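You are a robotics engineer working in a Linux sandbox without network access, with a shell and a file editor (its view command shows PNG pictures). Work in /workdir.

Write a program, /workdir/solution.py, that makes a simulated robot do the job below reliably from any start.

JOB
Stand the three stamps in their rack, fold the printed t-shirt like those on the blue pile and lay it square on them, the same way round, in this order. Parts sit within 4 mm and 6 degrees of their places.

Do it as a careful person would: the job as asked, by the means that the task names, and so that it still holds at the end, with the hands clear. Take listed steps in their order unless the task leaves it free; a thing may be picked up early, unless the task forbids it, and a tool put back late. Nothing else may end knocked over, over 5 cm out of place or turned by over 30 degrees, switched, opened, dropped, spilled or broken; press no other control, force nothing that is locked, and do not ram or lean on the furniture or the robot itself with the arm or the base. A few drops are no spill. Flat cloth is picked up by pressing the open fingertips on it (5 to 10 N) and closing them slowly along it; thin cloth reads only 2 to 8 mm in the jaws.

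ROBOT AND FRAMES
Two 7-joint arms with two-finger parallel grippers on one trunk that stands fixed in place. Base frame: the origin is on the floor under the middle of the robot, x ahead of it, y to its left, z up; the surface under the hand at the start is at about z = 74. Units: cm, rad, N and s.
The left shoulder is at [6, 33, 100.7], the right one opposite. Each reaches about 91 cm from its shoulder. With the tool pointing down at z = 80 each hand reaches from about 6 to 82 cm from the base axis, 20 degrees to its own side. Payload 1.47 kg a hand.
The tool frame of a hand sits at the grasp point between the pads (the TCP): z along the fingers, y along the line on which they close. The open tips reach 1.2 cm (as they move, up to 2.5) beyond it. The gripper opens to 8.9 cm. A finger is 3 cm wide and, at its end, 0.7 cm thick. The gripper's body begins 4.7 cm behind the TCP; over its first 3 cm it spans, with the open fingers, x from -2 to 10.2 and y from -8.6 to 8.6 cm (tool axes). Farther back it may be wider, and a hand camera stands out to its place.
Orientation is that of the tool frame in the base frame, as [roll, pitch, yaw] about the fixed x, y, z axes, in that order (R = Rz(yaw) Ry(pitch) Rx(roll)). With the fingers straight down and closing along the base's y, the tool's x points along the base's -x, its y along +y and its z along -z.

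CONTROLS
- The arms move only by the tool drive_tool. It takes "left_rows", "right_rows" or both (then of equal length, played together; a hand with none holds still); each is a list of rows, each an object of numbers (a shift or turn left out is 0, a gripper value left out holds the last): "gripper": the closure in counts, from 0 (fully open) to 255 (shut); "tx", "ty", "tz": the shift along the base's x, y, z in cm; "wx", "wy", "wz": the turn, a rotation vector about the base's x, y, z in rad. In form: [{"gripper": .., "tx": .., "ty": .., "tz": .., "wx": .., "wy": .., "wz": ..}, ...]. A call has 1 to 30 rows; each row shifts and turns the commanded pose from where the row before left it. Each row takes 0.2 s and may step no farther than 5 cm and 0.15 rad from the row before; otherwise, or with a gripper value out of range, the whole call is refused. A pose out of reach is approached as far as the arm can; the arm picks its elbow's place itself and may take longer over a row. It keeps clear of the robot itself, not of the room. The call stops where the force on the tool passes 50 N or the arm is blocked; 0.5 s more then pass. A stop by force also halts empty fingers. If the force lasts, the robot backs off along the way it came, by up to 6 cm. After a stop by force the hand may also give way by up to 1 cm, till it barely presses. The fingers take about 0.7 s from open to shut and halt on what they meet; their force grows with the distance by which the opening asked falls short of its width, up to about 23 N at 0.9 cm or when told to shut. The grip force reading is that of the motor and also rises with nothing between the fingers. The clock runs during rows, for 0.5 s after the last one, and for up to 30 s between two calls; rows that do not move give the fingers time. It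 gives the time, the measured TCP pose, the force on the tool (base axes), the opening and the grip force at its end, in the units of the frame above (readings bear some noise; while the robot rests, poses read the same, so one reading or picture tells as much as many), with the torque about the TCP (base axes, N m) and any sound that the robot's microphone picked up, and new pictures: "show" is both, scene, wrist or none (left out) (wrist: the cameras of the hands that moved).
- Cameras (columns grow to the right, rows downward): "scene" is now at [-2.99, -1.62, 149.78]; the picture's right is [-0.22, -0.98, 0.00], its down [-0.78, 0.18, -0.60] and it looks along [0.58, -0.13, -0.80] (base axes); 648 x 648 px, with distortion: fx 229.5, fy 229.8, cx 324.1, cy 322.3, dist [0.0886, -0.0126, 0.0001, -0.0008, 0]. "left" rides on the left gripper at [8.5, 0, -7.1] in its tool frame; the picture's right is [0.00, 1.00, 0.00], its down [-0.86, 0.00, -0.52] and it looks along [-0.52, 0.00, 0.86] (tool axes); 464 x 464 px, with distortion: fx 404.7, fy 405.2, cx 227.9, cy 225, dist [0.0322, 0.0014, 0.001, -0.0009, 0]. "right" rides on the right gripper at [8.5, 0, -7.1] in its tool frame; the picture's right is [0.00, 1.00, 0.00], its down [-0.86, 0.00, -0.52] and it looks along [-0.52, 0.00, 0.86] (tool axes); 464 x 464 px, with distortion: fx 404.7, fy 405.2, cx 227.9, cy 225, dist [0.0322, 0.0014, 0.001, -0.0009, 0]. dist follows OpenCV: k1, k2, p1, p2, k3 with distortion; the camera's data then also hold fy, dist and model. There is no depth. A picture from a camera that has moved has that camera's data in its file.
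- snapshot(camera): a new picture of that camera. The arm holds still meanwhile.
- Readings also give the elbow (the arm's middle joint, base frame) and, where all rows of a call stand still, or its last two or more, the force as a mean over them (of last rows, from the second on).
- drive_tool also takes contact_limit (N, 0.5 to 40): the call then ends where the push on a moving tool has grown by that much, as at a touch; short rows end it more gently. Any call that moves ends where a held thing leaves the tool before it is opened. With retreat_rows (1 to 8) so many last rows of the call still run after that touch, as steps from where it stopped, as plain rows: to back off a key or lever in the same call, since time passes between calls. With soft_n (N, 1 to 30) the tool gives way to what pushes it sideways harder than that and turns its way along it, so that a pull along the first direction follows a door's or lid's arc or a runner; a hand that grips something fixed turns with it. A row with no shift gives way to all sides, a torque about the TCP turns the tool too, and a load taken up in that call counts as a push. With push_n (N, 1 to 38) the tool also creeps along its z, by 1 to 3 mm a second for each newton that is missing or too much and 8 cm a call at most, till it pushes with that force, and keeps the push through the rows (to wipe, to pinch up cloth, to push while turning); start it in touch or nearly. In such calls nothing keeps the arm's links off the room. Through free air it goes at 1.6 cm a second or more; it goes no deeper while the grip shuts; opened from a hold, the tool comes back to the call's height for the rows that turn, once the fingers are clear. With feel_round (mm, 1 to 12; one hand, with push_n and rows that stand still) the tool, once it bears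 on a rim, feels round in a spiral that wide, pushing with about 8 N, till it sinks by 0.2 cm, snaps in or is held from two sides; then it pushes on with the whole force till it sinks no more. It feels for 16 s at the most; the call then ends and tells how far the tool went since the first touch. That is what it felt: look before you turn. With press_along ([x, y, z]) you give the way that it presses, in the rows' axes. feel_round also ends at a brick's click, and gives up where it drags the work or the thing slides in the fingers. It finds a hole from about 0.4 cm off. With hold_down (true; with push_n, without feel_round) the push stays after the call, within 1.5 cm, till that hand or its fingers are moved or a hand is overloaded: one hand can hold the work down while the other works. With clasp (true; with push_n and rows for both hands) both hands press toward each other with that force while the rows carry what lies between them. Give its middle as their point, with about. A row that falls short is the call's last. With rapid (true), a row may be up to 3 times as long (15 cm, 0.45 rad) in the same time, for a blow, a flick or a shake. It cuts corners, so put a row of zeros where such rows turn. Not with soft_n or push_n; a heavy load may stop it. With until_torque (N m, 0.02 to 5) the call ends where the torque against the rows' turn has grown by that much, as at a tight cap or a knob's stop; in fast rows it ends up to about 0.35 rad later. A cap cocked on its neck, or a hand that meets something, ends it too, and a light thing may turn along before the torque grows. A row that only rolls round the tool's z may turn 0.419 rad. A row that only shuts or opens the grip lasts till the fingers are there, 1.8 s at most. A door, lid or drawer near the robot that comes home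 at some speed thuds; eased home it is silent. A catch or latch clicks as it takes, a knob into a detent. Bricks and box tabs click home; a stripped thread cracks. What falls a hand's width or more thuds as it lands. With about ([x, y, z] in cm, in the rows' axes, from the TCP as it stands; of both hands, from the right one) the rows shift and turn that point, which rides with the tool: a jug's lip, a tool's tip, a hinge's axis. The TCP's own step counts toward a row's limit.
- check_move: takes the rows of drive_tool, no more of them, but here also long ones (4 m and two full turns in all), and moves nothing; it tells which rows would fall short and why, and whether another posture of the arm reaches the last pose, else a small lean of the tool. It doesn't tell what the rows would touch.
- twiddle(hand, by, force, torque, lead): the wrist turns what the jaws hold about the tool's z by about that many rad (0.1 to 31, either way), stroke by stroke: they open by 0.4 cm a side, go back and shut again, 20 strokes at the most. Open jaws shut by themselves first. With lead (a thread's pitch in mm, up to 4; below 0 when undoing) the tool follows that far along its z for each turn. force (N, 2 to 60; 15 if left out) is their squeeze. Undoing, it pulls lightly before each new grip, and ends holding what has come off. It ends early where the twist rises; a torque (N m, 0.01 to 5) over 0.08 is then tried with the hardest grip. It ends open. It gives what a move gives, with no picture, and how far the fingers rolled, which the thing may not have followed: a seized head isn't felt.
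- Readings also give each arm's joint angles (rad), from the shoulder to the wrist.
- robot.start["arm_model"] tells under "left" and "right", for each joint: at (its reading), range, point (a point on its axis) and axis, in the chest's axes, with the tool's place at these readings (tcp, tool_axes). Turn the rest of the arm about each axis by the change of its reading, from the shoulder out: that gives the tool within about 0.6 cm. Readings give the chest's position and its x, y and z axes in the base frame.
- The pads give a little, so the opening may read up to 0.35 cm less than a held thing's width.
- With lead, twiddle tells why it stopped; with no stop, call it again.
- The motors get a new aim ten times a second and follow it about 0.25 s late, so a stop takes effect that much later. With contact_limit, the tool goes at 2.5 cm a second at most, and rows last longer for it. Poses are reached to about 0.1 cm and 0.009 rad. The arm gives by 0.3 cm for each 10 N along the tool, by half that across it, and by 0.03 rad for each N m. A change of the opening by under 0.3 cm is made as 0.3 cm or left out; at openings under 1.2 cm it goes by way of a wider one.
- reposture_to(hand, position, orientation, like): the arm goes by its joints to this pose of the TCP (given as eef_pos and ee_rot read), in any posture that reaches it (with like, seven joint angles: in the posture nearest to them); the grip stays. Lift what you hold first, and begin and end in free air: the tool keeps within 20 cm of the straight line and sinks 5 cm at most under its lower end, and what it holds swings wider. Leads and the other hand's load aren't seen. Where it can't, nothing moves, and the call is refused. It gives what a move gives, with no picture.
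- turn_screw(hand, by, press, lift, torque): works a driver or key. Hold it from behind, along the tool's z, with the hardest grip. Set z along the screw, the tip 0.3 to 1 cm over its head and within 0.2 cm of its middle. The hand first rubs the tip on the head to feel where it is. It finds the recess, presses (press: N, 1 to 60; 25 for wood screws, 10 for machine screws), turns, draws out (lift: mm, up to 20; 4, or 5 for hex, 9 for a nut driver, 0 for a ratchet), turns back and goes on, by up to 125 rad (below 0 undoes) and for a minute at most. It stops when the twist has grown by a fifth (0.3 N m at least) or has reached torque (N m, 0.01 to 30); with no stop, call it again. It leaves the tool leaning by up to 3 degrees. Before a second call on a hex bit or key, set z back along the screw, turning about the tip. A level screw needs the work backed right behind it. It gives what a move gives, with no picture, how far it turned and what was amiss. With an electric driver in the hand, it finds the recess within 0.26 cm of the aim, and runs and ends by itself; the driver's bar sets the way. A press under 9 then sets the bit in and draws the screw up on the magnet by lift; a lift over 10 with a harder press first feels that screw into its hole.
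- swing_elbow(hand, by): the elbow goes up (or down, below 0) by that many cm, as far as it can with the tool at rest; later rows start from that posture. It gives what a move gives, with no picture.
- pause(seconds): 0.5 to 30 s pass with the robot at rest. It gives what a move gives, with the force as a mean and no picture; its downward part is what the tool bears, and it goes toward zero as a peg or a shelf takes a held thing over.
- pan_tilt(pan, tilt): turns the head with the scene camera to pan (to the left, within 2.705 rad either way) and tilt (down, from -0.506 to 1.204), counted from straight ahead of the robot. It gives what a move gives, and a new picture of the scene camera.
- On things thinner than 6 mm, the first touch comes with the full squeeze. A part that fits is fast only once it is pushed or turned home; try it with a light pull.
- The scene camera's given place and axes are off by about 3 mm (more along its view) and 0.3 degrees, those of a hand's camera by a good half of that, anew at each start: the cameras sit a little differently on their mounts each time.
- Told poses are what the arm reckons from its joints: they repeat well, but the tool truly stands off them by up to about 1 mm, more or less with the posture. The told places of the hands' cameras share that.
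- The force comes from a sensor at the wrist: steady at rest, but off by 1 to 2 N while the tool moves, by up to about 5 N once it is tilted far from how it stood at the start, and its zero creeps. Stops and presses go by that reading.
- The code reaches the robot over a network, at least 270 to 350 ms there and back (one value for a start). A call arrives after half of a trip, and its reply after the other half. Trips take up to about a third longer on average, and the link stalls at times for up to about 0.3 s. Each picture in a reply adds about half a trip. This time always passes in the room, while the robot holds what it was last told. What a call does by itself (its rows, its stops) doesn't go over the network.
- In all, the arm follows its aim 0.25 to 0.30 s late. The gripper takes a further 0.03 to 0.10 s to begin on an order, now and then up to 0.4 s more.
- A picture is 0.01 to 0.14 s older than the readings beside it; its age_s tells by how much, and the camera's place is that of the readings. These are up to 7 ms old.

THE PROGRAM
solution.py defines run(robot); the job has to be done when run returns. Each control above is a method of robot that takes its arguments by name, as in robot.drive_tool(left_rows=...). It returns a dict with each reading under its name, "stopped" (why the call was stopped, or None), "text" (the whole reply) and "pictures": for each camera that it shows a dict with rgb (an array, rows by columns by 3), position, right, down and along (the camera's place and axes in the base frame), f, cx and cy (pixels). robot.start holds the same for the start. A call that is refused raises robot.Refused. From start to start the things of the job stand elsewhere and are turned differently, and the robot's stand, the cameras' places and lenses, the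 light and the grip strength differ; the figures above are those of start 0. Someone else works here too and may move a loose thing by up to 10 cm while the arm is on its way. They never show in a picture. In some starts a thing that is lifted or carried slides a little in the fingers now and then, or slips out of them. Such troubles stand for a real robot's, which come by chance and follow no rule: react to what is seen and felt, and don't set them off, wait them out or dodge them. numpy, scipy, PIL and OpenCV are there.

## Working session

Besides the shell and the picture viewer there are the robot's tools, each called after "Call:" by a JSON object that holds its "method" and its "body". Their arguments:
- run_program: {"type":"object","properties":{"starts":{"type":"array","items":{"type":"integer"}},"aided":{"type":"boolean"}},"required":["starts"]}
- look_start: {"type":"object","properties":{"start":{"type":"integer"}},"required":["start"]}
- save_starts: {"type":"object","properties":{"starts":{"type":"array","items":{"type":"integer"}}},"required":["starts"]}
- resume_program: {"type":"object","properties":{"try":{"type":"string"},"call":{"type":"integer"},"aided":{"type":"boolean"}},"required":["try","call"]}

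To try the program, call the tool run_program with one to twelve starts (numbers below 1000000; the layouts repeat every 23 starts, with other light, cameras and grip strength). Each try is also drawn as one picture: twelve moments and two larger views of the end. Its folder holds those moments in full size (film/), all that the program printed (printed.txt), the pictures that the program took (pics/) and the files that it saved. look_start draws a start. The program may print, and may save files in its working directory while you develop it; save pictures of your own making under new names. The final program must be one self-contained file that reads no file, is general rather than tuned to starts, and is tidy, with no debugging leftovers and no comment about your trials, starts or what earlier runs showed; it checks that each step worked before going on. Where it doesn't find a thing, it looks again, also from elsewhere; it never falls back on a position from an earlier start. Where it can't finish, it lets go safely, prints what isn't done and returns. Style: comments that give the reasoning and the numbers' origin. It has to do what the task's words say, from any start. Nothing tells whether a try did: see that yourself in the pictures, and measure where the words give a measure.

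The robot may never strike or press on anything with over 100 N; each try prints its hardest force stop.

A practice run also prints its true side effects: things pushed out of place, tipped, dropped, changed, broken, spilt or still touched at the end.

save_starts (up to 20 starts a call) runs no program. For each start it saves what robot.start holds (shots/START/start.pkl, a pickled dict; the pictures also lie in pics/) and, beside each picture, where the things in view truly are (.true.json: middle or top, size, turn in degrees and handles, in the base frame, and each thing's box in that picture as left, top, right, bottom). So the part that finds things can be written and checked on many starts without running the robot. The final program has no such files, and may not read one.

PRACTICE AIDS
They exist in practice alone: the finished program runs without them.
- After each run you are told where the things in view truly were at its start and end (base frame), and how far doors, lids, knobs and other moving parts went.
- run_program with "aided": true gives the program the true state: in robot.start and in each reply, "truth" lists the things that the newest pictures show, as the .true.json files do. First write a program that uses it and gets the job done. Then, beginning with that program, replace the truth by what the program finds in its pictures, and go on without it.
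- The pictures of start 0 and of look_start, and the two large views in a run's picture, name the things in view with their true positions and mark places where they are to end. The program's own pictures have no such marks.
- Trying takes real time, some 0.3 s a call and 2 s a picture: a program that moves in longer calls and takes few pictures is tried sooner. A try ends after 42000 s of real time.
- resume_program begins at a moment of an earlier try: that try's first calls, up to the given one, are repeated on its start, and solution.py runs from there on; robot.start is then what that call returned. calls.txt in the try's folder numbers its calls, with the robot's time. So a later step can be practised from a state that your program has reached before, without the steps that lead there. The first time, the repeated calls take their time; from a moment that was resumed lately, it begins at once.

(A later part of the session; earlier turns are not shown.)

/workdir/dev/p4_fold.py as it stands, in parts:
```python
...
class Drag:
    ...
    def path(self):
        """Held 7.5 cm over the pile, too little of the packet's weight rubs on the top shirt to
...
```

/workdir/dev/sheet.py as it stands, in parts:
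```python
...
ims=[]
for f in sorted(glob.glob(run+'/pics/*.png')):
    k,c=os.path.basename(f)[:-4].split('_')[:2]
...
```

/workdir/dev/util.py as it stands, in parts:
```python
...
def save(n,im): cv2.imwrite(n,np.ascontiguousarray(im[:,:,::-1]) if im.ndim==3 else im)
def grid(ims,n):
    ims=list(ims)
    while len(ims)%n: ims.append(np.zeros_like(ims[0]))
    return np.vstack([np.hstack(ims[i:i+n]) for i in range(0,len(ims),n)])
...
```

View /workdir/runs/023_start104/film.png

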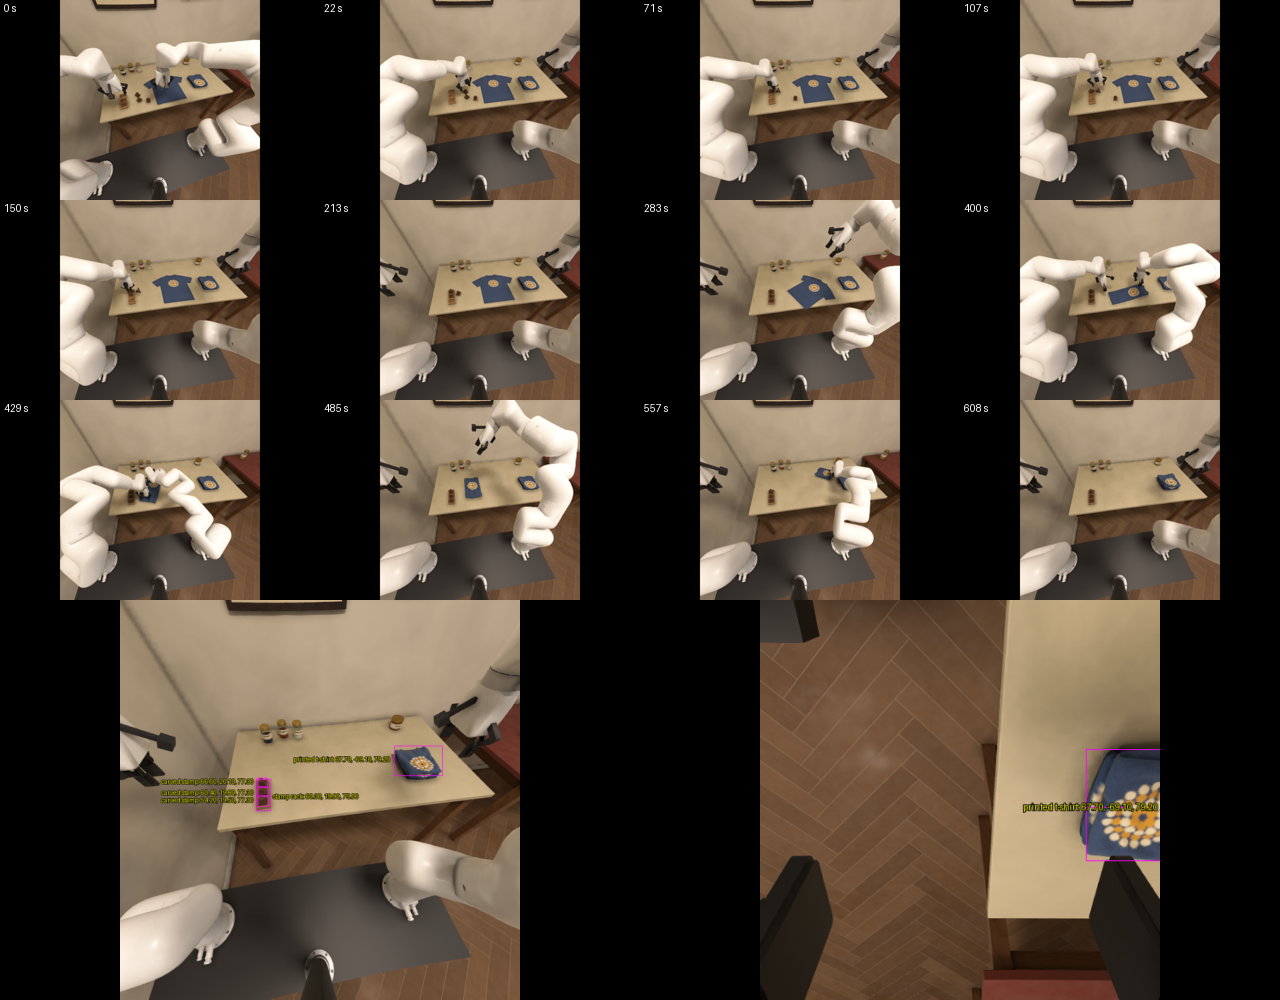

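```bash
cd /workdir && sed -n 520,1000p solution.py
```

```text
    rays = place.to_own(points) - eye
    corners = box_corners(*box)
    hits = (np.stack([corners[0] - margin, corners[-1] + margin])[:, None] - eye) / (rays + 1e-9)
    enters, leaves = hits.min(axis=0).max(axis=1), hits.max(axis=0).min(axis=1)
    return (enters < leaves) & (enters < 1)


def stamp_marks(picture, stamp):
    """The stamp's edges that the camera sees."""
    marks = stamp.to_base(np.concatenate([ring(*sizes) for sizes in STAMP_RINGS]))
    return marks[~hidden_by(picture, marks[:, 0], stamp, STAMP_BLOCK, -0.07)
                 & ~hidden_by(picture, marks[:, 0], stamp, STAMP_HANDLE, -0.2)]


def rack_marks(picture, rack, stamps=()):
    """The rack's edges that the camera sees: its top and foot, the pockets' rims and floors."""
    marks = rack.to_base(np.concatenate([ring(*RACK[:2], z, 0.15) for z in RACK[2:]]))
    marks = [marks[~hidden_by(picture, marks[:, 0], rack, RACK, -0.01)]]
    for pocket in pockets_of(rack):
        floor, rim = (pocket.to_base(ring(*POCKET[:2], z, 0.15)) for z in POCKET[2:])
        at_rim = pocket.to_own(picture.onto_level(floor[:, 0], rim[0, 0, 2]))
        marks += [rim, floor[(np.abs(at_rim[:, :2]) < POCKET[:2]).all(axis=1)]]
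    marks = np.concatenate(marks)
    for stamp, box in product(stamps, (STAMP_BLOCK, STAMP_HANDLE)):
        marks = marks[~hidden_by(picture, marks[:, 0], stamp, box, 0.25)]
    return marks


def fit_edges(picture, place, marks, slack, turn_slack=0.0):
    """Shift a thing by up to `slack` and turn it by up to `turn_slack` until its edge marks lie
    on the picture's edges. Gives the new place and the edges' mean strength there (0 to 1)."""
    marks = marks[sample(picture.clear, picture.project(marks[:, 0])) > 0.99]
    if len(marks) < 20:
        return place, 0.0
    along = np.diff(picture.project(marks), axis=1)[:, 0]
    along /= np.linalg.norm(along, axis=1, keepdims=True)
    own = place.to_own(marks[:, 0])
    # A first grid of 1.5 pixels cannot step over an edge; two finer ones follow.
    step = 1.5 * np.linalg.norm(place.pos - picture.origin) / picture.focal[0]
    turn_step = np.degrees(step / np.abs(own[:, :2]).max())
    counts = int(np.ceil(slack / step)), int(np.ceil(turn_slack / turn_step))
    for _ in range(3):
        shifts, turns = (size * np.arange(-count, count + 1)
                         for size, count in zip((step, turn_step), counts))
        shifts = np.array(list(product(shifts, shifts, [0])))
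        trials = []
        for turn in turns:
            turned = place._replace(yaw=place.yaw + turn)
            pixels = picture.project(turned.to_base(own) + shifts[:, None])
            strengths = picture.edge_strength(pixels, along).mean(axis=1)
            trials.append((strengths.max(), turned.shifted(shifts[strengths.argmax()])))
        strength, place = max(trials)
        step, turn_step, counts = step / 3, turn_step / 3, (2, 2 if turn_slack else 0)
    return place, strength


def fit_stamp(picture, stamp, slack, turn_slack=0.0):
    return fit_edges(picture, stamp, stamp_marks(picture, stamp), slack, turn_slack)


def spot_rack(picture, table, near, within):
    """The rack's rough place, or None."""
    plan = Plan(picture, (*near[:2], RIM), within + 14, 2 if within > 20 else 4)
    rack, score = match_outline(plan, evidence_of(plan.wood(), plan, table), RACK_SHAPE,
                                np.array([*near[:2], TABLE]), within)
    return rack if score > 0.45 else None


def spot_loose_stamps(picture, table, rack, seated):
    """Rough places of stamp-sized pieces of wood outside the rack, the clearest first."""
    plan = Plan(picture, (60, 0, RIM), 65, 3)
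    light = plan.of(picture.light)
    # The shirts' print is as red as wood, but much lighter than a stamp (0.9 under the table).
    wood = evidence_of(wood_or_rubber(plan), plan, table) > 0
    wood &= ndimage.gaussian_filter(light, 1) < np.median(light[plan.bare()]) - 0.45
    wood &= ~plan.grown(plan.silhouette(rack, RACK_SHAPE), 1.0)
    for pocket in seated:
        wood &= ~plan.grown(plan.silhouette(pocket, STAMP_SHAPE), 1.0)
    # Jars stand along the wall, beyond any reach with the fingers down.
    wood &= np.min([np.linalg.norm((plan.points - shoulder)[..., :2], axis=-1)
                    for shoulder in SHOULDER.values()], axis=0) < 84
    depth = ndimage.gaussian_filter(ndimage.distance_transform_edt(wood) / plan.scale, 1.0)
    spots = []
    while depth.max() > 1.1 and len(spots) < 5:  # a whole stamp is 2 cm deep
        spots.append(plan.points[np.unravel_index(depth.argmax(), depth.shape)])
        depth[np.linalg.norm(plan.points - spots[-1], axis=-1) < 3.8] = 0
    return spots


def spot_stamp(picture, table, rack, near):
    """The place of the stamp at about `near` (None if there is none) and whether it stands."""
    plan, near = Plan(picture, (*near[:2], RIM), 10, 8), np.array([*near[:2], TABLE])
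    evidence = evidence_of(wood_or_rubber(plan), plan, table)
    evidence *= ~plan.grown(plan.silhouette(rack, RACK_SHAPE), 0.3)
    stamp, outline = match_outline(plan, evidence, STAMP_SHAPE, near, 3.0)
    stamp, edges = max((fit_stamp(picture, stamp._replace(yaw=stamp.yaw + turn), 0.3, 6)
                        for turn in (0, 90)), key=lambda fit: fit[1])
    if outline > 0.4 and edges > 0.56:  # a fallen stamp shares half of those edges at most
        return stamp, True
    # It rests on one of the block's sides, or on an edge of the block and one of the handle.
    stamp, outline = max((match_outline(plan, evidence, fallen_shape(*lie), near, 3.0, 360)
                          for lie in ((0, 90), (0, 115), (90, 102))), key=lambda fit: fit[1])
    return (stamp if outline > 0.35 else None), False


def spot_change(before, after):
    """The middle of a stamp-sized change on the rack between two (picture, rack) pairs, or None.
    Both were taken from the same place over the rack, so the hand's shadow cancels."""
    grid = np.stack(np.meshgrid(np.arange(-7, 7, 0.2), np.arange(-13, 13, 0.2), [3.0]), -1)[:, :, 0]
    change, seen = 0, 1
    for sign, (picture, rack) in zip((-1, 1), (before, after)):
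        pixels = picture.project(rack.to_base(grid))
        change += sign * sample(picture.light, pixels)
        seen *= sample(picture.clear, pixels) > 0.99
    changed = seen * (np.abs(change - np.median(change)) > 0.15)
    share = ndimage.gaussian_filter(changed.astype(float), 7)  # 1.4 cm
    share *= (np.abs(grid[..., :2]) < np.add(RACK[:2], 1)).all(axis=-1)
    middle = after[1].to_base(grid[np.unravel_index(share.argmax(), share.shape)])
    return middle if share.max() > 0.62 else None  # a stamp fills 0.7 of that blur


def holds_stamp(picture, pocket):
    """A seated stamp shows its handle's top; the grain of an empty floor scores half that."""
    top = pocket.to_base(ring(*STAMP_RINGS[-1]))
    strength = fit_edges(picture, pocket, top, 0.1)[1]
    return strength > 0.34


# ---------------------------------------------------------------------- placing stamps

class StampJob:
    """Puts the stamps into the rack with the left hand, on whose side they stand."""

    HAND = "left"
    CARRY = 7.6  # a carried stamp's height: 2 cm over the handles of those in the rack

    def __init__(self, arms, table):
        self.arms, self.table = arms, table
        self.rack = None
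        self.filled = []  # indices of the pockets that hold a stamp
        # A picture of the rack with only seated stamps on it, the rack's place and their number.
        self.tidy_view = None

    @property
    def seated(self):
        return [pockets_of(self.rack)[index] for index in self.filled]

    def run(self):
        """Each round looks at how things stand, and then does one thing about it."""
        in_vain = 0
        for rounds_left in range(14, -1, -1):  # a stamp that drops may take three more rounds
            stray = self.inspect_rack()
            if len(self.filled) == 3:
                return
            if rounds_left == 0 or in_vain == 2:
                break
            if stray is not None and self.take_off_rack(stray):
                continue
            stamp, stands = self.find_stamp()
            if stands:
                self.transfer(stamp)
            elif stamp is not None:
                self.stand_up(stamp)
            else:
                in_vain += 1
        raise Trouble(f"only {len(self.filled)} of the stamps are in the rack")

    def overviews(self):
        """Pictures to search in: first the head's, then the hand's from several places."""
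        self.arms.park(self.HAND)
        yield self.arms.picture("scene")
        for back, right in ((22, 35), (22, 55), (22, 18), (40, 35)):
            point = np.array([self.table.front + back, self.table.left - right, TABLE])
            yield self.look_at(point, 45)

    def look_at(self, point, distance, across=None):
        """`across` is the yaw of a thing whose y axis should run across the picture."""
        yaw = bearing(point - SHOULDER[self.HAND]) + 125  # keeps the wrist off its ends
        if across is not None:
            yaw += wrap(across - yaw, 180)
        return self.arms.look_down(self.HAND, point, distance, yaw)

    def rack_guesses(self):
        if self.rack is not None:
            yield self.rack
        for picture in self.overviews():
            rack = spot_rack(picture, self.table, (60, 15), 50)
            if rack is not None:
                yield rack

    def inspect_rack(self):
        """Measure the rack from close above and check the stamps that were put in it. Gives the
        spot where one has dropped onto it, or None."""
        self.arms.open_wide(self.HAND)
        for guess in self.rack_guesses():
            picture = self.look_at(guess.pos, 30, across=guess.yaw)
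            rack = spot_rack(picture, self.table, guess, 3.0)
            if rack is None:
                continue
            rack = rack._replace(yaw=guess.yaw + wrap(rack.yaw - guess.yaw, 180))
            stamps = [pockets_of(rack)[index] for index in self.filled]
            rack, fit = fit_edges(picture, rack, rack_marks(picture, rack, stamps), 0.7, 4)
            if fit > 0.4:
                self.rack = rack
                if self.tidy_view is None:
                    self.filled = list(range(3))
                sure = [index for index, pocket in zip(self.filled, self.seated)
                        if holds_stamp(picture, pocket)]
                if self.tidy_view is None or len(sure) > self.tidy_view[2]:
                    self.tidy_view = picture, rack, len(sure)
                self.filled = sure
                return spot_change(self.tidy_view[:2], (picture, rack))
        raise Trouble("the rack was not found")

    def find_stamp(self):
        for overview in self.overviews():
            for spot in spot_loose_stamps(overview, self.table, self.rack, self.seated):
                stamp, stands = spot_stamp(self.look_at(spot, 27), self.table, self.rack, spot)
                if stamp is not None:
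                    return stamp, stands
        return None, False

    @staticmethod
    def grip_on(stamp, turn, lean):
        """The hand's pose on a stamp's handle, the lowest corner of the tips 5 mm over the
        block. The fingers shut along the stamp's y at a `turn` of 0 or 180, else along x."""
        rot = tool(stamp.yaw + turn, lean)
        tips = 0.5 + 1.2 * abs(np.sin(np.radians(lean))) + STAMP_BLOCK[3]
        middle = stamp.pos + (0, 0, tips + 1.1 * np.cos(np.radians(lean)))
        return Waypoint(middle - (tip_length(0) - 1.1) * rot[:, 2], rot)

    def choose_grip(self, stamp, pocket):
        """The grip that reaches both stamp and pocket with the least lean and turning. A far
        place is reached by leaning, and the stamp stays upright if both leans are the same."""
        options = []
        for turn, flip, lean in product(range(0, 360, 90), (0, 180), (0, -12, 12, -22, 20, -35)):
            ends = (self.grip_on(stamp, turn, lean), self.grip_on(pocket, turn + flip, lean))
            rolls = [wrist_roll(self.HAND, way) for way in ends]
            need = max(stretch(self.HAND, raised(way, height))
                       for way in ends for height in (0, self.CARRY))
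            if need < MAX_STRETCH and max(np.abs(rolls)) < 150:
                cost = 5 * abs(lean) + abs(rolls[0] - rolls[1]) + 0.3 * max(np.abs(rolls))
                options.append((cost, turn, flip, lean))
        if not options:
            raise Trouble("a stamp or its pocket is out of reach")
        return min(options)[1:]

    def transfer(self, stamp):
        """One go at bringing a stamp to a pocket. The caller looks at what came of it."""
        # The farthest pocket first: a leaning hand then has no stamp beneath it.
        index = max((index for index in range(3) if index not in self.filled), key=lambda index:
                    np.linalg.norm(pockets_of(self.rack)[index].pos - SHOULDER[self.HAND]))
        turn, flip, lean = self.choose_grip(stamp, pockets_of(self.rack)[index])
        handle = 2 * STAMP_HANDLE[1 if turn % 180 == 0 else 0]
        held = self.pick(stamp, turn, lean, handle)
        if held and self.insert(held, index, turn + flip, lean):
            self.filled.append(index)
        elif held and held.is_held():
            self.set_down(self.grip_on(stamp, turn, lean))
        self.let_go()

    def let_go(self):
        opening = min(self.arms.opening(self.HAND) + 1.4, FULL_OPENING)
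        now = self.arms.pose(self.HAND)._replace(opening=opening)
        self.arms.move(self.HAND, now, now, now, raised(now, 4, step=2), raised(now, 12))

    def seize(self, grip):
        """Come down on a fallen stamp with the fingers wide. True if they shut on something."""
        arms = self.arms
        arms.travel(self.HAND, drawn_in(self.HAND, raised(grip, 12)._replace(opening=7.5)))
        arms.move(self.HAND, raised(grip, 6), grip, contact_limit=4)
        arms.move(self.HAND, *[arms.pose(self.HAND)._replace(opening=width)
                               for width in (6, 5, 4, 3, 0, 0)], show="wrist")
        return 1.5 < arms.opening(self.HAND) < 2 * RACK[0] - 0.5

    def stand_up(self, stamp):
        """Take a fallen stamp by the sides of its block and tip it back by 80 degrees, from
        where it settles on its face. The camera lets the hand lean 25 degrees to its side."""
        middle = stamp.to_base((0, 0, 2.1))
        grip, tipped = (Waypoint(middle - 1.2 * rot[:, 2], rot)
                        for rot in (tool(stamp.yaw + 180, lean) for lean in (25, -55)))
        if abs(wrist_roll(self.HAND, grip)) > 140 or stretch(self.HAND, grip) > MAX_STRETCH:
            # The hand cannot get there, so this go only turns the stamp by a quarter.
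            grip = Waypoint(middle + (0, 0, 1.2), tool(stamp.yaw))
            if abs(wrist_roll(self.HAND, grip)) > 90:
                grip = grip._replace(rot=tool(stamp.yaw + 180))
            tipped = grip._replace(
                rot=spin([0, 0, -90 * np.sign(wrist_roll(self.HAND, grip))]) @ grip.rot)
        if self.seize(grip):
            self.set_down(tipped)
        self.let_go()

    def take_off_rack(self, spot):
        """Bring a stamp that has dropped onto the rack back to the table, however it lies. The
        fingers shut across the rack, clear of the stamps in it. False if they catch nothing."""
        grips = [tips_at((*spot[:2], RIM + 0.3 + abs(lean) / 50), tool(self.rack.yaw + turn, lean))
                 for turn, lean in product((-90, 90), (0, -15, 15, -30))]
        grip = min(grips, key=lambda way: (max(stretch(self.HAND, way), MAX_STRETCH),
                                           abs(wrist_roll(self.HAND, way)) > 90))
        grip = grip._replace(opening=None)
        caught = self.seize(grip)
        if caught:
            self.set_down(raised(grip, TABLE - RIM))
        self.let_go()
        return caught

    def pick(self, stamp, turn, lean, handle):
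        """Shut the fingers on the handle. Gives the held stamp, or None if it is not there."""
        arms, opening = self.arms, handle + 1.8
        arms.travel(self.HAND, drawn_in(self.HAND, raised(self.grip_on(stamp, turn, lean), 11)))
        above = raised(self.grip_on(stamp, turn, lean), self.CARRY, step=1.5)
        arms.move(self.HAND, above._replace(opening=opening), above, show="wrist")
        # The rack will be seen from this same height, so the camera's own error cancels.
        stamp, fit = fit_stamp(arms.picture(self.HAND), stamp, 0.6, 4)
        if fit < 0.42:
            return None
        grip = self.grip_on(stamp, turn, lean)
        if not arms.move(self.HAND, raised(grip, 3.5), grip, contact_limit=5, show="wrist"):
            return None
        # Someone may have moved it meanwhile.
        if fit_stamp(arms.picture(self.HAND), stamp, 0.2)[1] < 0.35:
            return None
        arms.move(self.HAND, *[arms.pose(self.HAND)._replace(opening=width)
                               for width in (handle + 0.6, handle - 0.2, 0, 0)], show="wrist")
        if abs(arms.opening(self.HAND) - handle) > 0.35:
            return None
        # Shutting has moved the stamp to the middle between the fingers, and only that way.
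        picture, across = arms.picture(self.HAND), grip.rot[:, 1]
        centred, _ = fit_stamp(picture, stamp, 0.5)
        held = HeldStamp(arms, self.HAND, picture,
                         stamp.shifted((centred.pos - stamp.pos) @ across * across))
        return held

    def carry_to(self, goal):
        """Carry at a level by rows, turning the way round that the wrist allows."""
        start = self.arms.pose(self.HAND)
        turn = bearing(goal.rot[:, 1]) - bearing(start.rot[:, 1])
        by_wrist = MIRROR[self.HAND] * (wrist_roll(self.HAND, start) - wrist_roll(self.HAND, goal))
        turn = by_wrist + wrap(turn - by_wrist)
        lifted = raised(start, goal.pos[2] - start.pos[2], step=1.5)
        path = [Waypoint(lifted.pos + share * (goal.pos - lifted.pos),
                         spin([0, 0, share * turn]) @ start.rot, step=2.5)
                for share in (1 / 3, 2 / 3, 1)]
        return self.arms.move(self.HAND, lifted, *path, goal, goal, show="wrist")

    def insert(self, held, index, turn, lean):
        """Bring the held stamp down into a pocket. False if it is not seated."""
        arms = self.arms
        # Of the four corners to lead with, first those that the arm reaches best.
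        corners = sorted(product((-1, 1), (-1, 1), [0]), key=lambda corner: stretch(
            self.HAND, self.way_in(self.grip_on(pockets_of(self.rack)[index], turn, lean),
                                   pockets_of(self.rack)[index], corner)[0]))
        for corner in corners[:2]:
            pockets = pockets_of(self.rack)
            above = self.grip_on(pockets[index]._replace(z=TABLE + self.CARRY), turn, lean)
            arrived = self.carry_to(above)
            picture = arms.picture(self.HAND)
            if not arrived or not held.is_held() or abs(held.slid_by(picture)) > 0.15:
                return False
            marks = rack_marks(picture, self.rack, [held.place()] + self.seated)
            marks = marks[np.linalg.norm(marks[:, 0] - pockets[index].pos, axis=1) < 8]
            pocket, fit = fit_edges(picture, pockets[index], marks, 0.8)
            if fit < 0.42:
                return False
            arms.move(self.HAND, *self.way_in(held.pose_for(pocket), pocket, corner),
                      contact_limit=6, show="wrist")
            if not held.is_held():
                return False
            height = held.place().z - held.slid_by(arms.picture(self.HAND)) - pocket.z
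            if abs(height) < 0.35:
                return True
        return False

    @staticmethod
    def way_in(seated, pocket, corner):
        """The hand's path to its pose `seated`. The play is no more than the arm's own error,
        so the stamp goes in corner first: tilted, it dips that corner in well clear of the
        walls, slides it into the pocket's corner, comes upright about it and sinks."""
        pivot = pocket.to_base(np.multiply(corner, STAMP_BLOCK[:3]))
        axis = np.cross((0, 0, 1), spin([0, 0, pocket.yaw]) @ corner)

        def way(slope, from_walls, depth, step):
            turn = spin(slope * axis)
            target = pocket.to_base(np.multiply(corner, np.subtract(POCKET[:3], from_walls))
                                    + (0, 0, POCKET[3] - depth))
            return Waypoint(target + turn @ (seated.pos - pivot), turn @ seated.rot, step=step)

        # With a slope of 9 degrees and that corner 3.5 mm deep, the other corners stay 2.5 mm
        # over the rim. Each waypoint comes twice, as the arm would cut the corners otherwise.
        ways = (way(9, 0.55, -0.5, 1.5), way(9, 0.55, 0.35, 0.4), way(9, -0.05, 0.35, 0.3),
                way(0, -0.03, 0.35, 0.25), way(0, 0.02, 1.4, 0.25))
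        return [way for way in ways for _ in range(2)]

    def set_down(self, wish):
        """Lower the held stamp until it touches, with the hand's pose as near to `wish` as bare
        table and the arm allow. A leaning hand needs room under its body too."""
        plan = Plan(self.arms.picture("scene"), (*wish.pos[:2], TABLE), 35, 1)
        bare = plan.bare() & self.table.holds(plan.points)
        low = ~plan.grown(~ndimage.binary_closing(bare | plan.cloth()), 5) * 1.0
        options = [(np.inf, wish)]
        for spot, turn in product(plan.points[~plan.grown(~bare, 5)][::3], range(-180, 180, 30)):
            way = Waypoint(np.array([*spot[:2], wish.pos[2]]), spin([0, 0, turn]) @ wish.rot)
            body = spot - np.outer((7, 14), way.rot[:, 2] * (1, 1, 0))
            # Under 25 cm of stretch the elbow is bent as far as it goes.
            if (25 < stretch(self.HAND, way) < MAX_STRETCH - 2
                    and abs(wrist_roll(self.HAND, way)) < 120
                    and sample(low, plan.to_cells(body)).all()):
                options.append((np.linalg.norm(way.pos - wish.pos) + 0.1 * abs(turn), way))
        way = min(options, key=lambda option: option[0])[1]
        self.carry_to(raised(way, self.CARRY))
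        self.arms.move(self.HAND, raised(way, -0.5, step=0.4), contact_limit=4)


class HeldStamp:
    """A stamp that rides with the hand."""

    def __init__(self, arms, hand, picture, stamp):
        self.arms, self.hand = arms, hand
        pose = arms.pose(hand)
        self.opening = arms.opening(hand)
        self.offset = (stamp.pos - pose.pos) @ pose.rot
        # The flat pads have squared the stamp to the fingers.
        self.turn = 90 * round((stamp.yaw - bearing(pose.rot[:, 1])) / 90)
        shape = np.zeros(picture.light.shape, np.uint8)
        fill_hull(shape, picture.project(stamp.to_base(STAMP_SHAPE[1])))
        shape = (ndimage.binary_dilation(shape, iterations=5)
                 & ndimage.binary_erosion(picture.clear, iterations=4))
        self.pixels = np.argwhere(shape)[:, ::-1].astype(float)
        self.edges = self.level_edges(picture, 0)

    def level_edges(self, picture, rows):
        return picture.edge_strength(self.pixels + (0, rows), np.array([[1.0, 0.0]]))

    def slid_by(self, picture):
        """How far the stamp has slid down. The camera rides with the hand, so the stamp's edges
        stay put unless it does; a centimetre moves the handle's up by about 25 rows."""
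        shift = max(range(-60, 2), key=lambda rows:
                    np.corrcoef(self.edges, self.level_edges(picture, rows))[0, 1])
        return -shift / 25

    def is_held(self):
        return abs(self.arms.opening(self.hand) - self.opening) < 0.4

    def place(self):
        pose = self.arms.pose(self.hand)
        return Place(*(pose.pos + pose.rot @ self.offset), bearing(pose.rot[:, 1]) + self.turn)

    def pose_for(self, goal):
        """The hand's pose that has the stamp at `goal`, or half a turn from it."""
        pose, now = self.arms.pose(self.hand), self.place()
        turn = spin([0, 0, wrap(goal.yaw - now.yaw, 180)])
        return Waypoint(goal.pos + turn @ (pose.pos - now.pos), turn @ pose.rot)


# ----------------------------------------------------------------------- seeing shirts

# Sizes as hand pictures from above show them. A shirt's own origin is the middle of its print,
# with x towards the collar. Lying flat it reaches from -28 to 16.5 that way, its body is 33
# wide, and its sleeves begin at x = 0 and span 50.
PRINT_RADIUS = 6.6
HEM, COLLAR = -28.0, 16.5
FOLDED = (11.45, 9.45)  # half the length and width of the shirts on the pile
PRINT_OFFSET = -3.8  # of a folded shirt's print from its middle
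PILE_TOP = TABLE + 4.1
CLOTH = TABLE + 0.4  # the top of the flat shirt


class Shirt:
    """A shirt's outline, folded or not, in its own axes."""

    def __init__(self, plan, shape, print_middle):
        self.area = shape.sum() / plan.scale ** 2
        points, rim = plan.points[shape], plan.points[shape & ~ndimage.binary_erosion(shape)]
        self.place = Place(*print_middle, self.axis_of(rim - print_middle))
        self.points, self.rim = self.place.to_own(points), self.place.to_own(rim)
        # The print lies in the collar's half of the length, but in the other once that is folded.
        self.point_collar(bearing(print_middle - points.mean(axis=0)) + 180 * self.is_packet)

    @staticmethod
    def axis_of(rim):
        """Hem, seams and folds are straight and square to each other, so along the right axes
```

```bash
cd /workdir/dev; ls ../runs/023_start104/pics | grep png | head -70 | tr '\n' ' '; cat util.py | head -60; cat > sheet2.py <<'EOF'
from util import *
import sys,glob,os
from PIL import Image
R=sys.argv[1]; a,b=int(sys.argv[2]),int(sys.argv[3])
ims=[]
for f in sorted(glob.glob(R+'/pics/*.png')):
    n=int(os.path.basename(f)[:3])
    if a<=n<=b:
        im=np.array(Image.open(f).convert('RGB').resize((300,300))); im=(255*(im/255)**.7).astype(np.uint8).copy()
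        cv2.putText(im,os.path.basename(f)[:-4],(3,20),0,.6,(255,0,0),2); ims.append(im)
save('a.png',grid(ims,6))
EOF
python sheet2.py ../runs/023_start104 1 42
```

```text
000_left.png 000_right.png 000_scene.png 004_scene.png 005_scene.png 007_left.png 010_scene.png 012_left.png 015_left.png 016_left.png 018_left.png 019_left.png 021_left.png 027_left.png 029_scene.png 031_left.png 034_left.png 035_left.png 037_left.png 038_left.png 044_left.png 049_left.png 051_scene.png 052_left.png 060_left.png 066_left.png 070_scene.png 072_left.png 074_left.png 076_left.png 077_left.png 078_left.png 080_left.png 085_left.png 087_scene.png 089_left.png 094_left.png 096_scene.png 097_left.png 105_left.png 107_scene.png 109_left.png 111_left.png 112_left.png 114_left.png 115_left.png 116_left.png 121_left.png 123_scene.png 125_right.png 127_right.png 133_scene.png 140_right.png 144_scene.png 150_right.png 156_scene.png 165_right.png 171_scene.png 180_right.png 186_scene.png 192_right.png 197_scene.png 203_right.png 209_scene.png 217_right.png 222_scene.png 229_right.png 232_right.png 234_scene.png 239_right.png import numpy as np, cv2, pickle, json, glob
def load(s): return pickle.load(open(f'/workdir/shots/{s}/start.pkl','rb'))
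def truth(s):
    T={}
    out=[]
    for c in ['scene','left','right']:
        for t in json.load(open(f'/workdir/shots/{s}/pics/000_{c}.true.json'))['things']:
            k=(t['name'],tuple(t['centre']))
            if k not in T: T[k]=t
    return list(T.values())
def loadpic(path):
    p=json.load(open(path.replace('.png','.json')))
    p={k:(np.array(v) if isinstance(v,list) else v) for k,v in p.items()}
    p['rgb']=cv2.imread(path)[:,:,::-1].copy()
    return p
def project(p,P):
    P=np.asarray(P,float)-p['position']
    z=P@p['along']; x=P@p['right']/z; y=P@p['down']/z
    k1,k2,p1,p2,k3=p['dist']; r2=x*x+y*y
    g=1+k1*r2+k2*r2*r2+k3*r2**3
    xd=x*g+2*p1*x*y+p2*(r2+2*x*x); yd=y*g+p1*(r2+2*y*y)+2*p2*x*y
    uv=np.stack([p['f']*xd+p['cx'],p['fy']*yd+p['cy']],-1)
    uv[(z<=0)|(r2>4)]=-1000
    return uv
def ortho(p,x0,x1,y0,y1,z,s):
    xs=x1-(np.arange(int((x1-x0)*s))+.5)/s; ys=y1-(np.arange(int((y1-y0)*s))+.5)/s
    X,Y=np.meshgrid(xs,ys,indexing='ij')
    uv=project(p,np.stack([X,Y,np.full_like(X,z)],-1)).astype(np.float32)
    return cv2.remap(p['rgb'],uv[...,0],uv[...,1],cv2.INTER_CUBIC)
def save(n,im): cv2.imwrite(n,np.ascontiguousarray(im[:,:,::-1]) if im.ndim==3 else im)
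def grid(ims,n):
    ims=list(ims)
    while len(ims)%n: ims.append(np.zeros_like(ims[0]))
    return np.vstack([np.hstack(ims[i:i+n]) for i in range(0,len(ims),n)])
def runpics(run):
    """[(call no, camera, pic dict, state, truth)]"""
    R=glob.glob(f'/workdir/runs/{run}')[0]
    log=pickle.load(open(R+'/log.pkl','rb')); out=[]
    fs={c:[f for f in sorted(glob.glob(R+f'/pics/*_{c}.png')) if '/000_' not in f] for c in ('left','right','scene')}
    for n,c,pos,st,tr in log: out.append((n,c,fs[c].pop(0),st,tr))
    return R,out
```

View /workdir/dev/a.png

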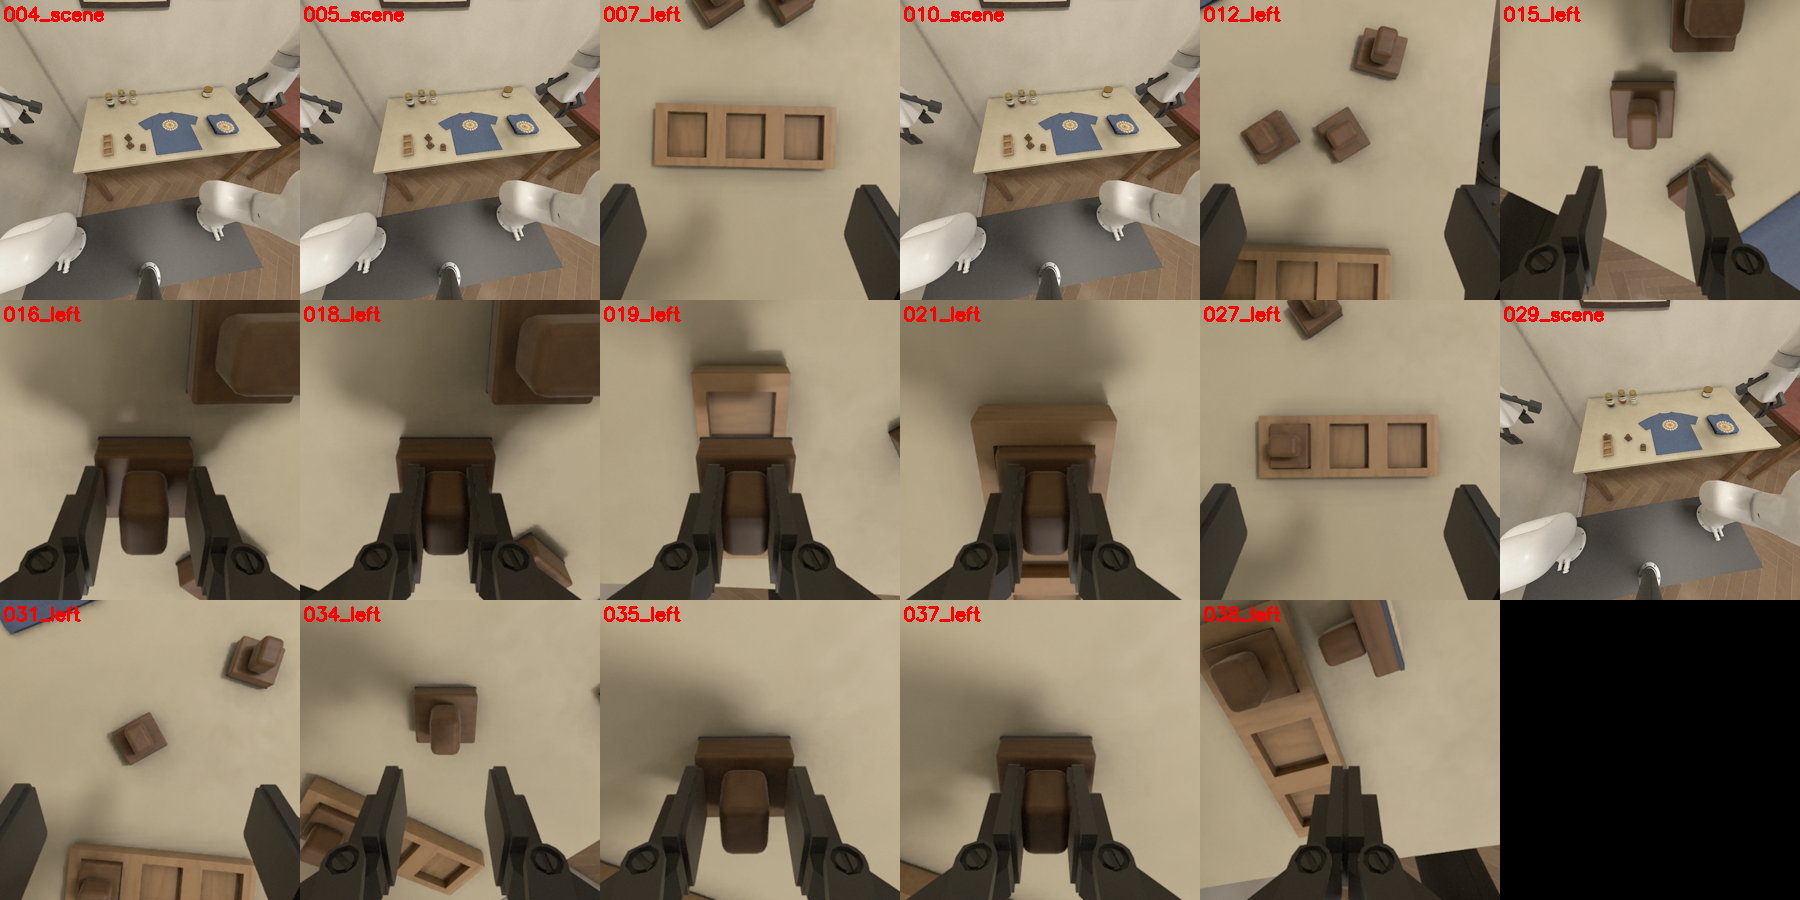

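```bash
cd /workdir/dev; python sheet2.py ../runs/023_start104 43 122
```

```text
(no output)
```

View /workdir/dev/a.png

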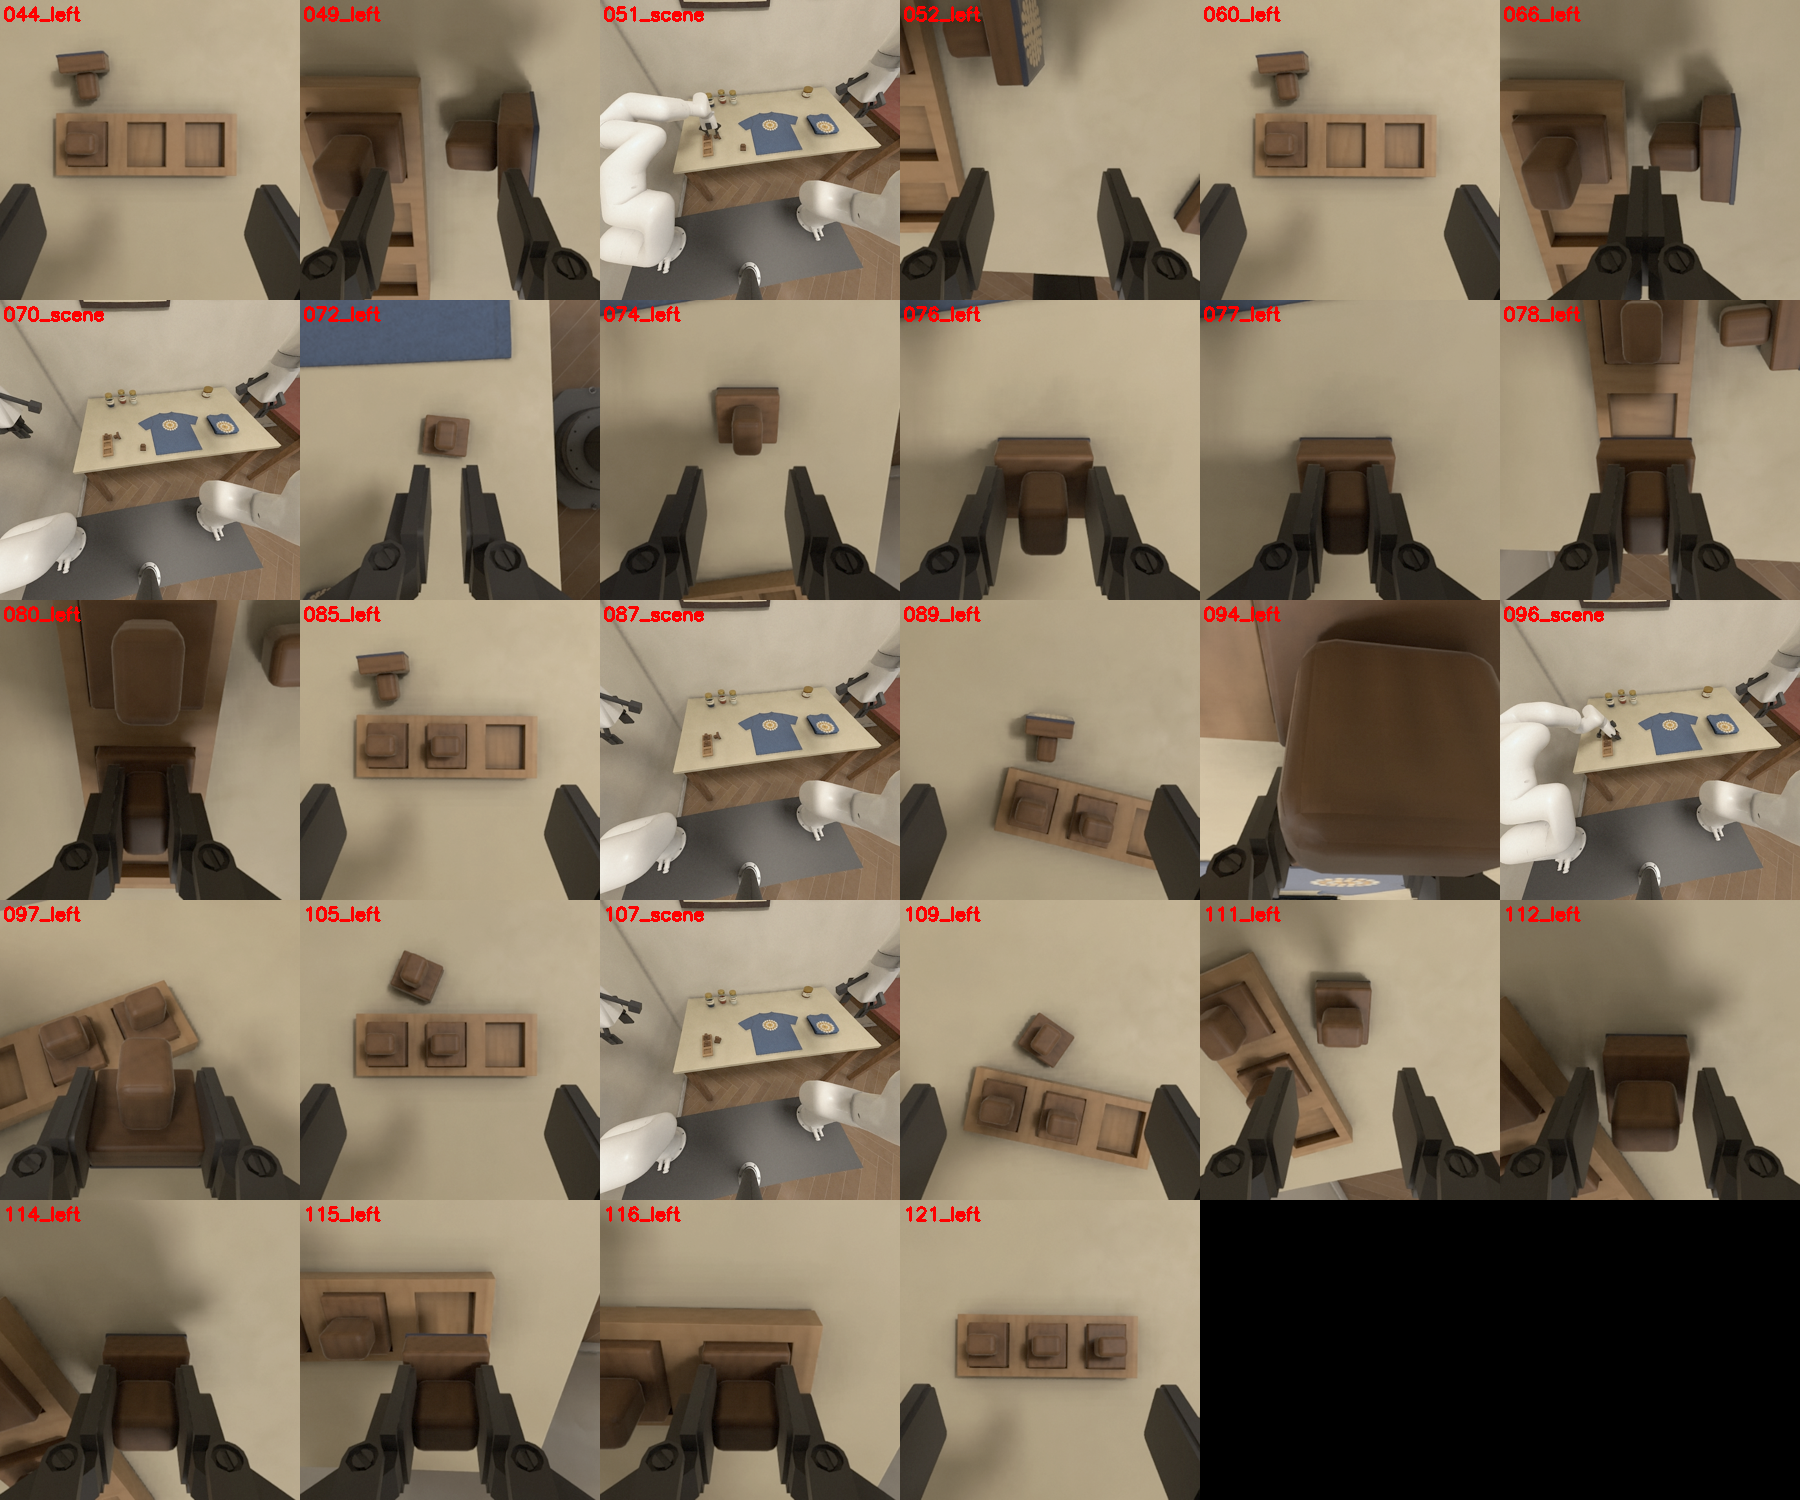

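```bash
cd /workdir/dev; mkdir -p keep; cp -r ../runs/023_start104/pics keep/p104; cp -r ../runs/023_start106/pics keep/p106; cp -r ../runs/023_start111/pics keep/p111; for s in 100 101 102 103 104 105 106 107 108 109 110 111; do echo $s $(ls ../runs/023_start$s/pics/*_left.png | wc -l) $(ls ../runs/023_start$s/pics/*_right.png | wc -l) $(ls ../runs/023_start$s/pics/*_scene.png | wc -l); done
cat > sheet3.py <<'EOF'
from util import *
import sys,glob,os
from PIL import Image
ims=[]
for R in sys.argv[2:]:
  for f in sorted(glob.glob(R+f'/pics/*_{sys.argv[1]}.png'))[1:]:
        im=np.array(Image.open(f).convert('RGB').resize((180,180))); im=(255*(im/255)**.7).astype(np.uint8).copy()
        cv2.putText(im,R[-3:]+' '+os.path.basename(f)[:3],(3,14),0,.5,(255,0,0),1); ims.append(im)
  while len(ims)%10: ims.append(ims[0]*0)
save('a.png',grid(ims,10))
EOF
python sheet3.py left ../runs/023_start106 ../runs/023_start111
```

```text
100 23 12 17
101 23 13 18
102 23 12 17
103 23 14 19
104 37 14 23
105 23 12 17
106 33 14 21
107 23 12 17
108 23 12 17
109 23 13 18
110 23 12 17
111 29 14 20
```

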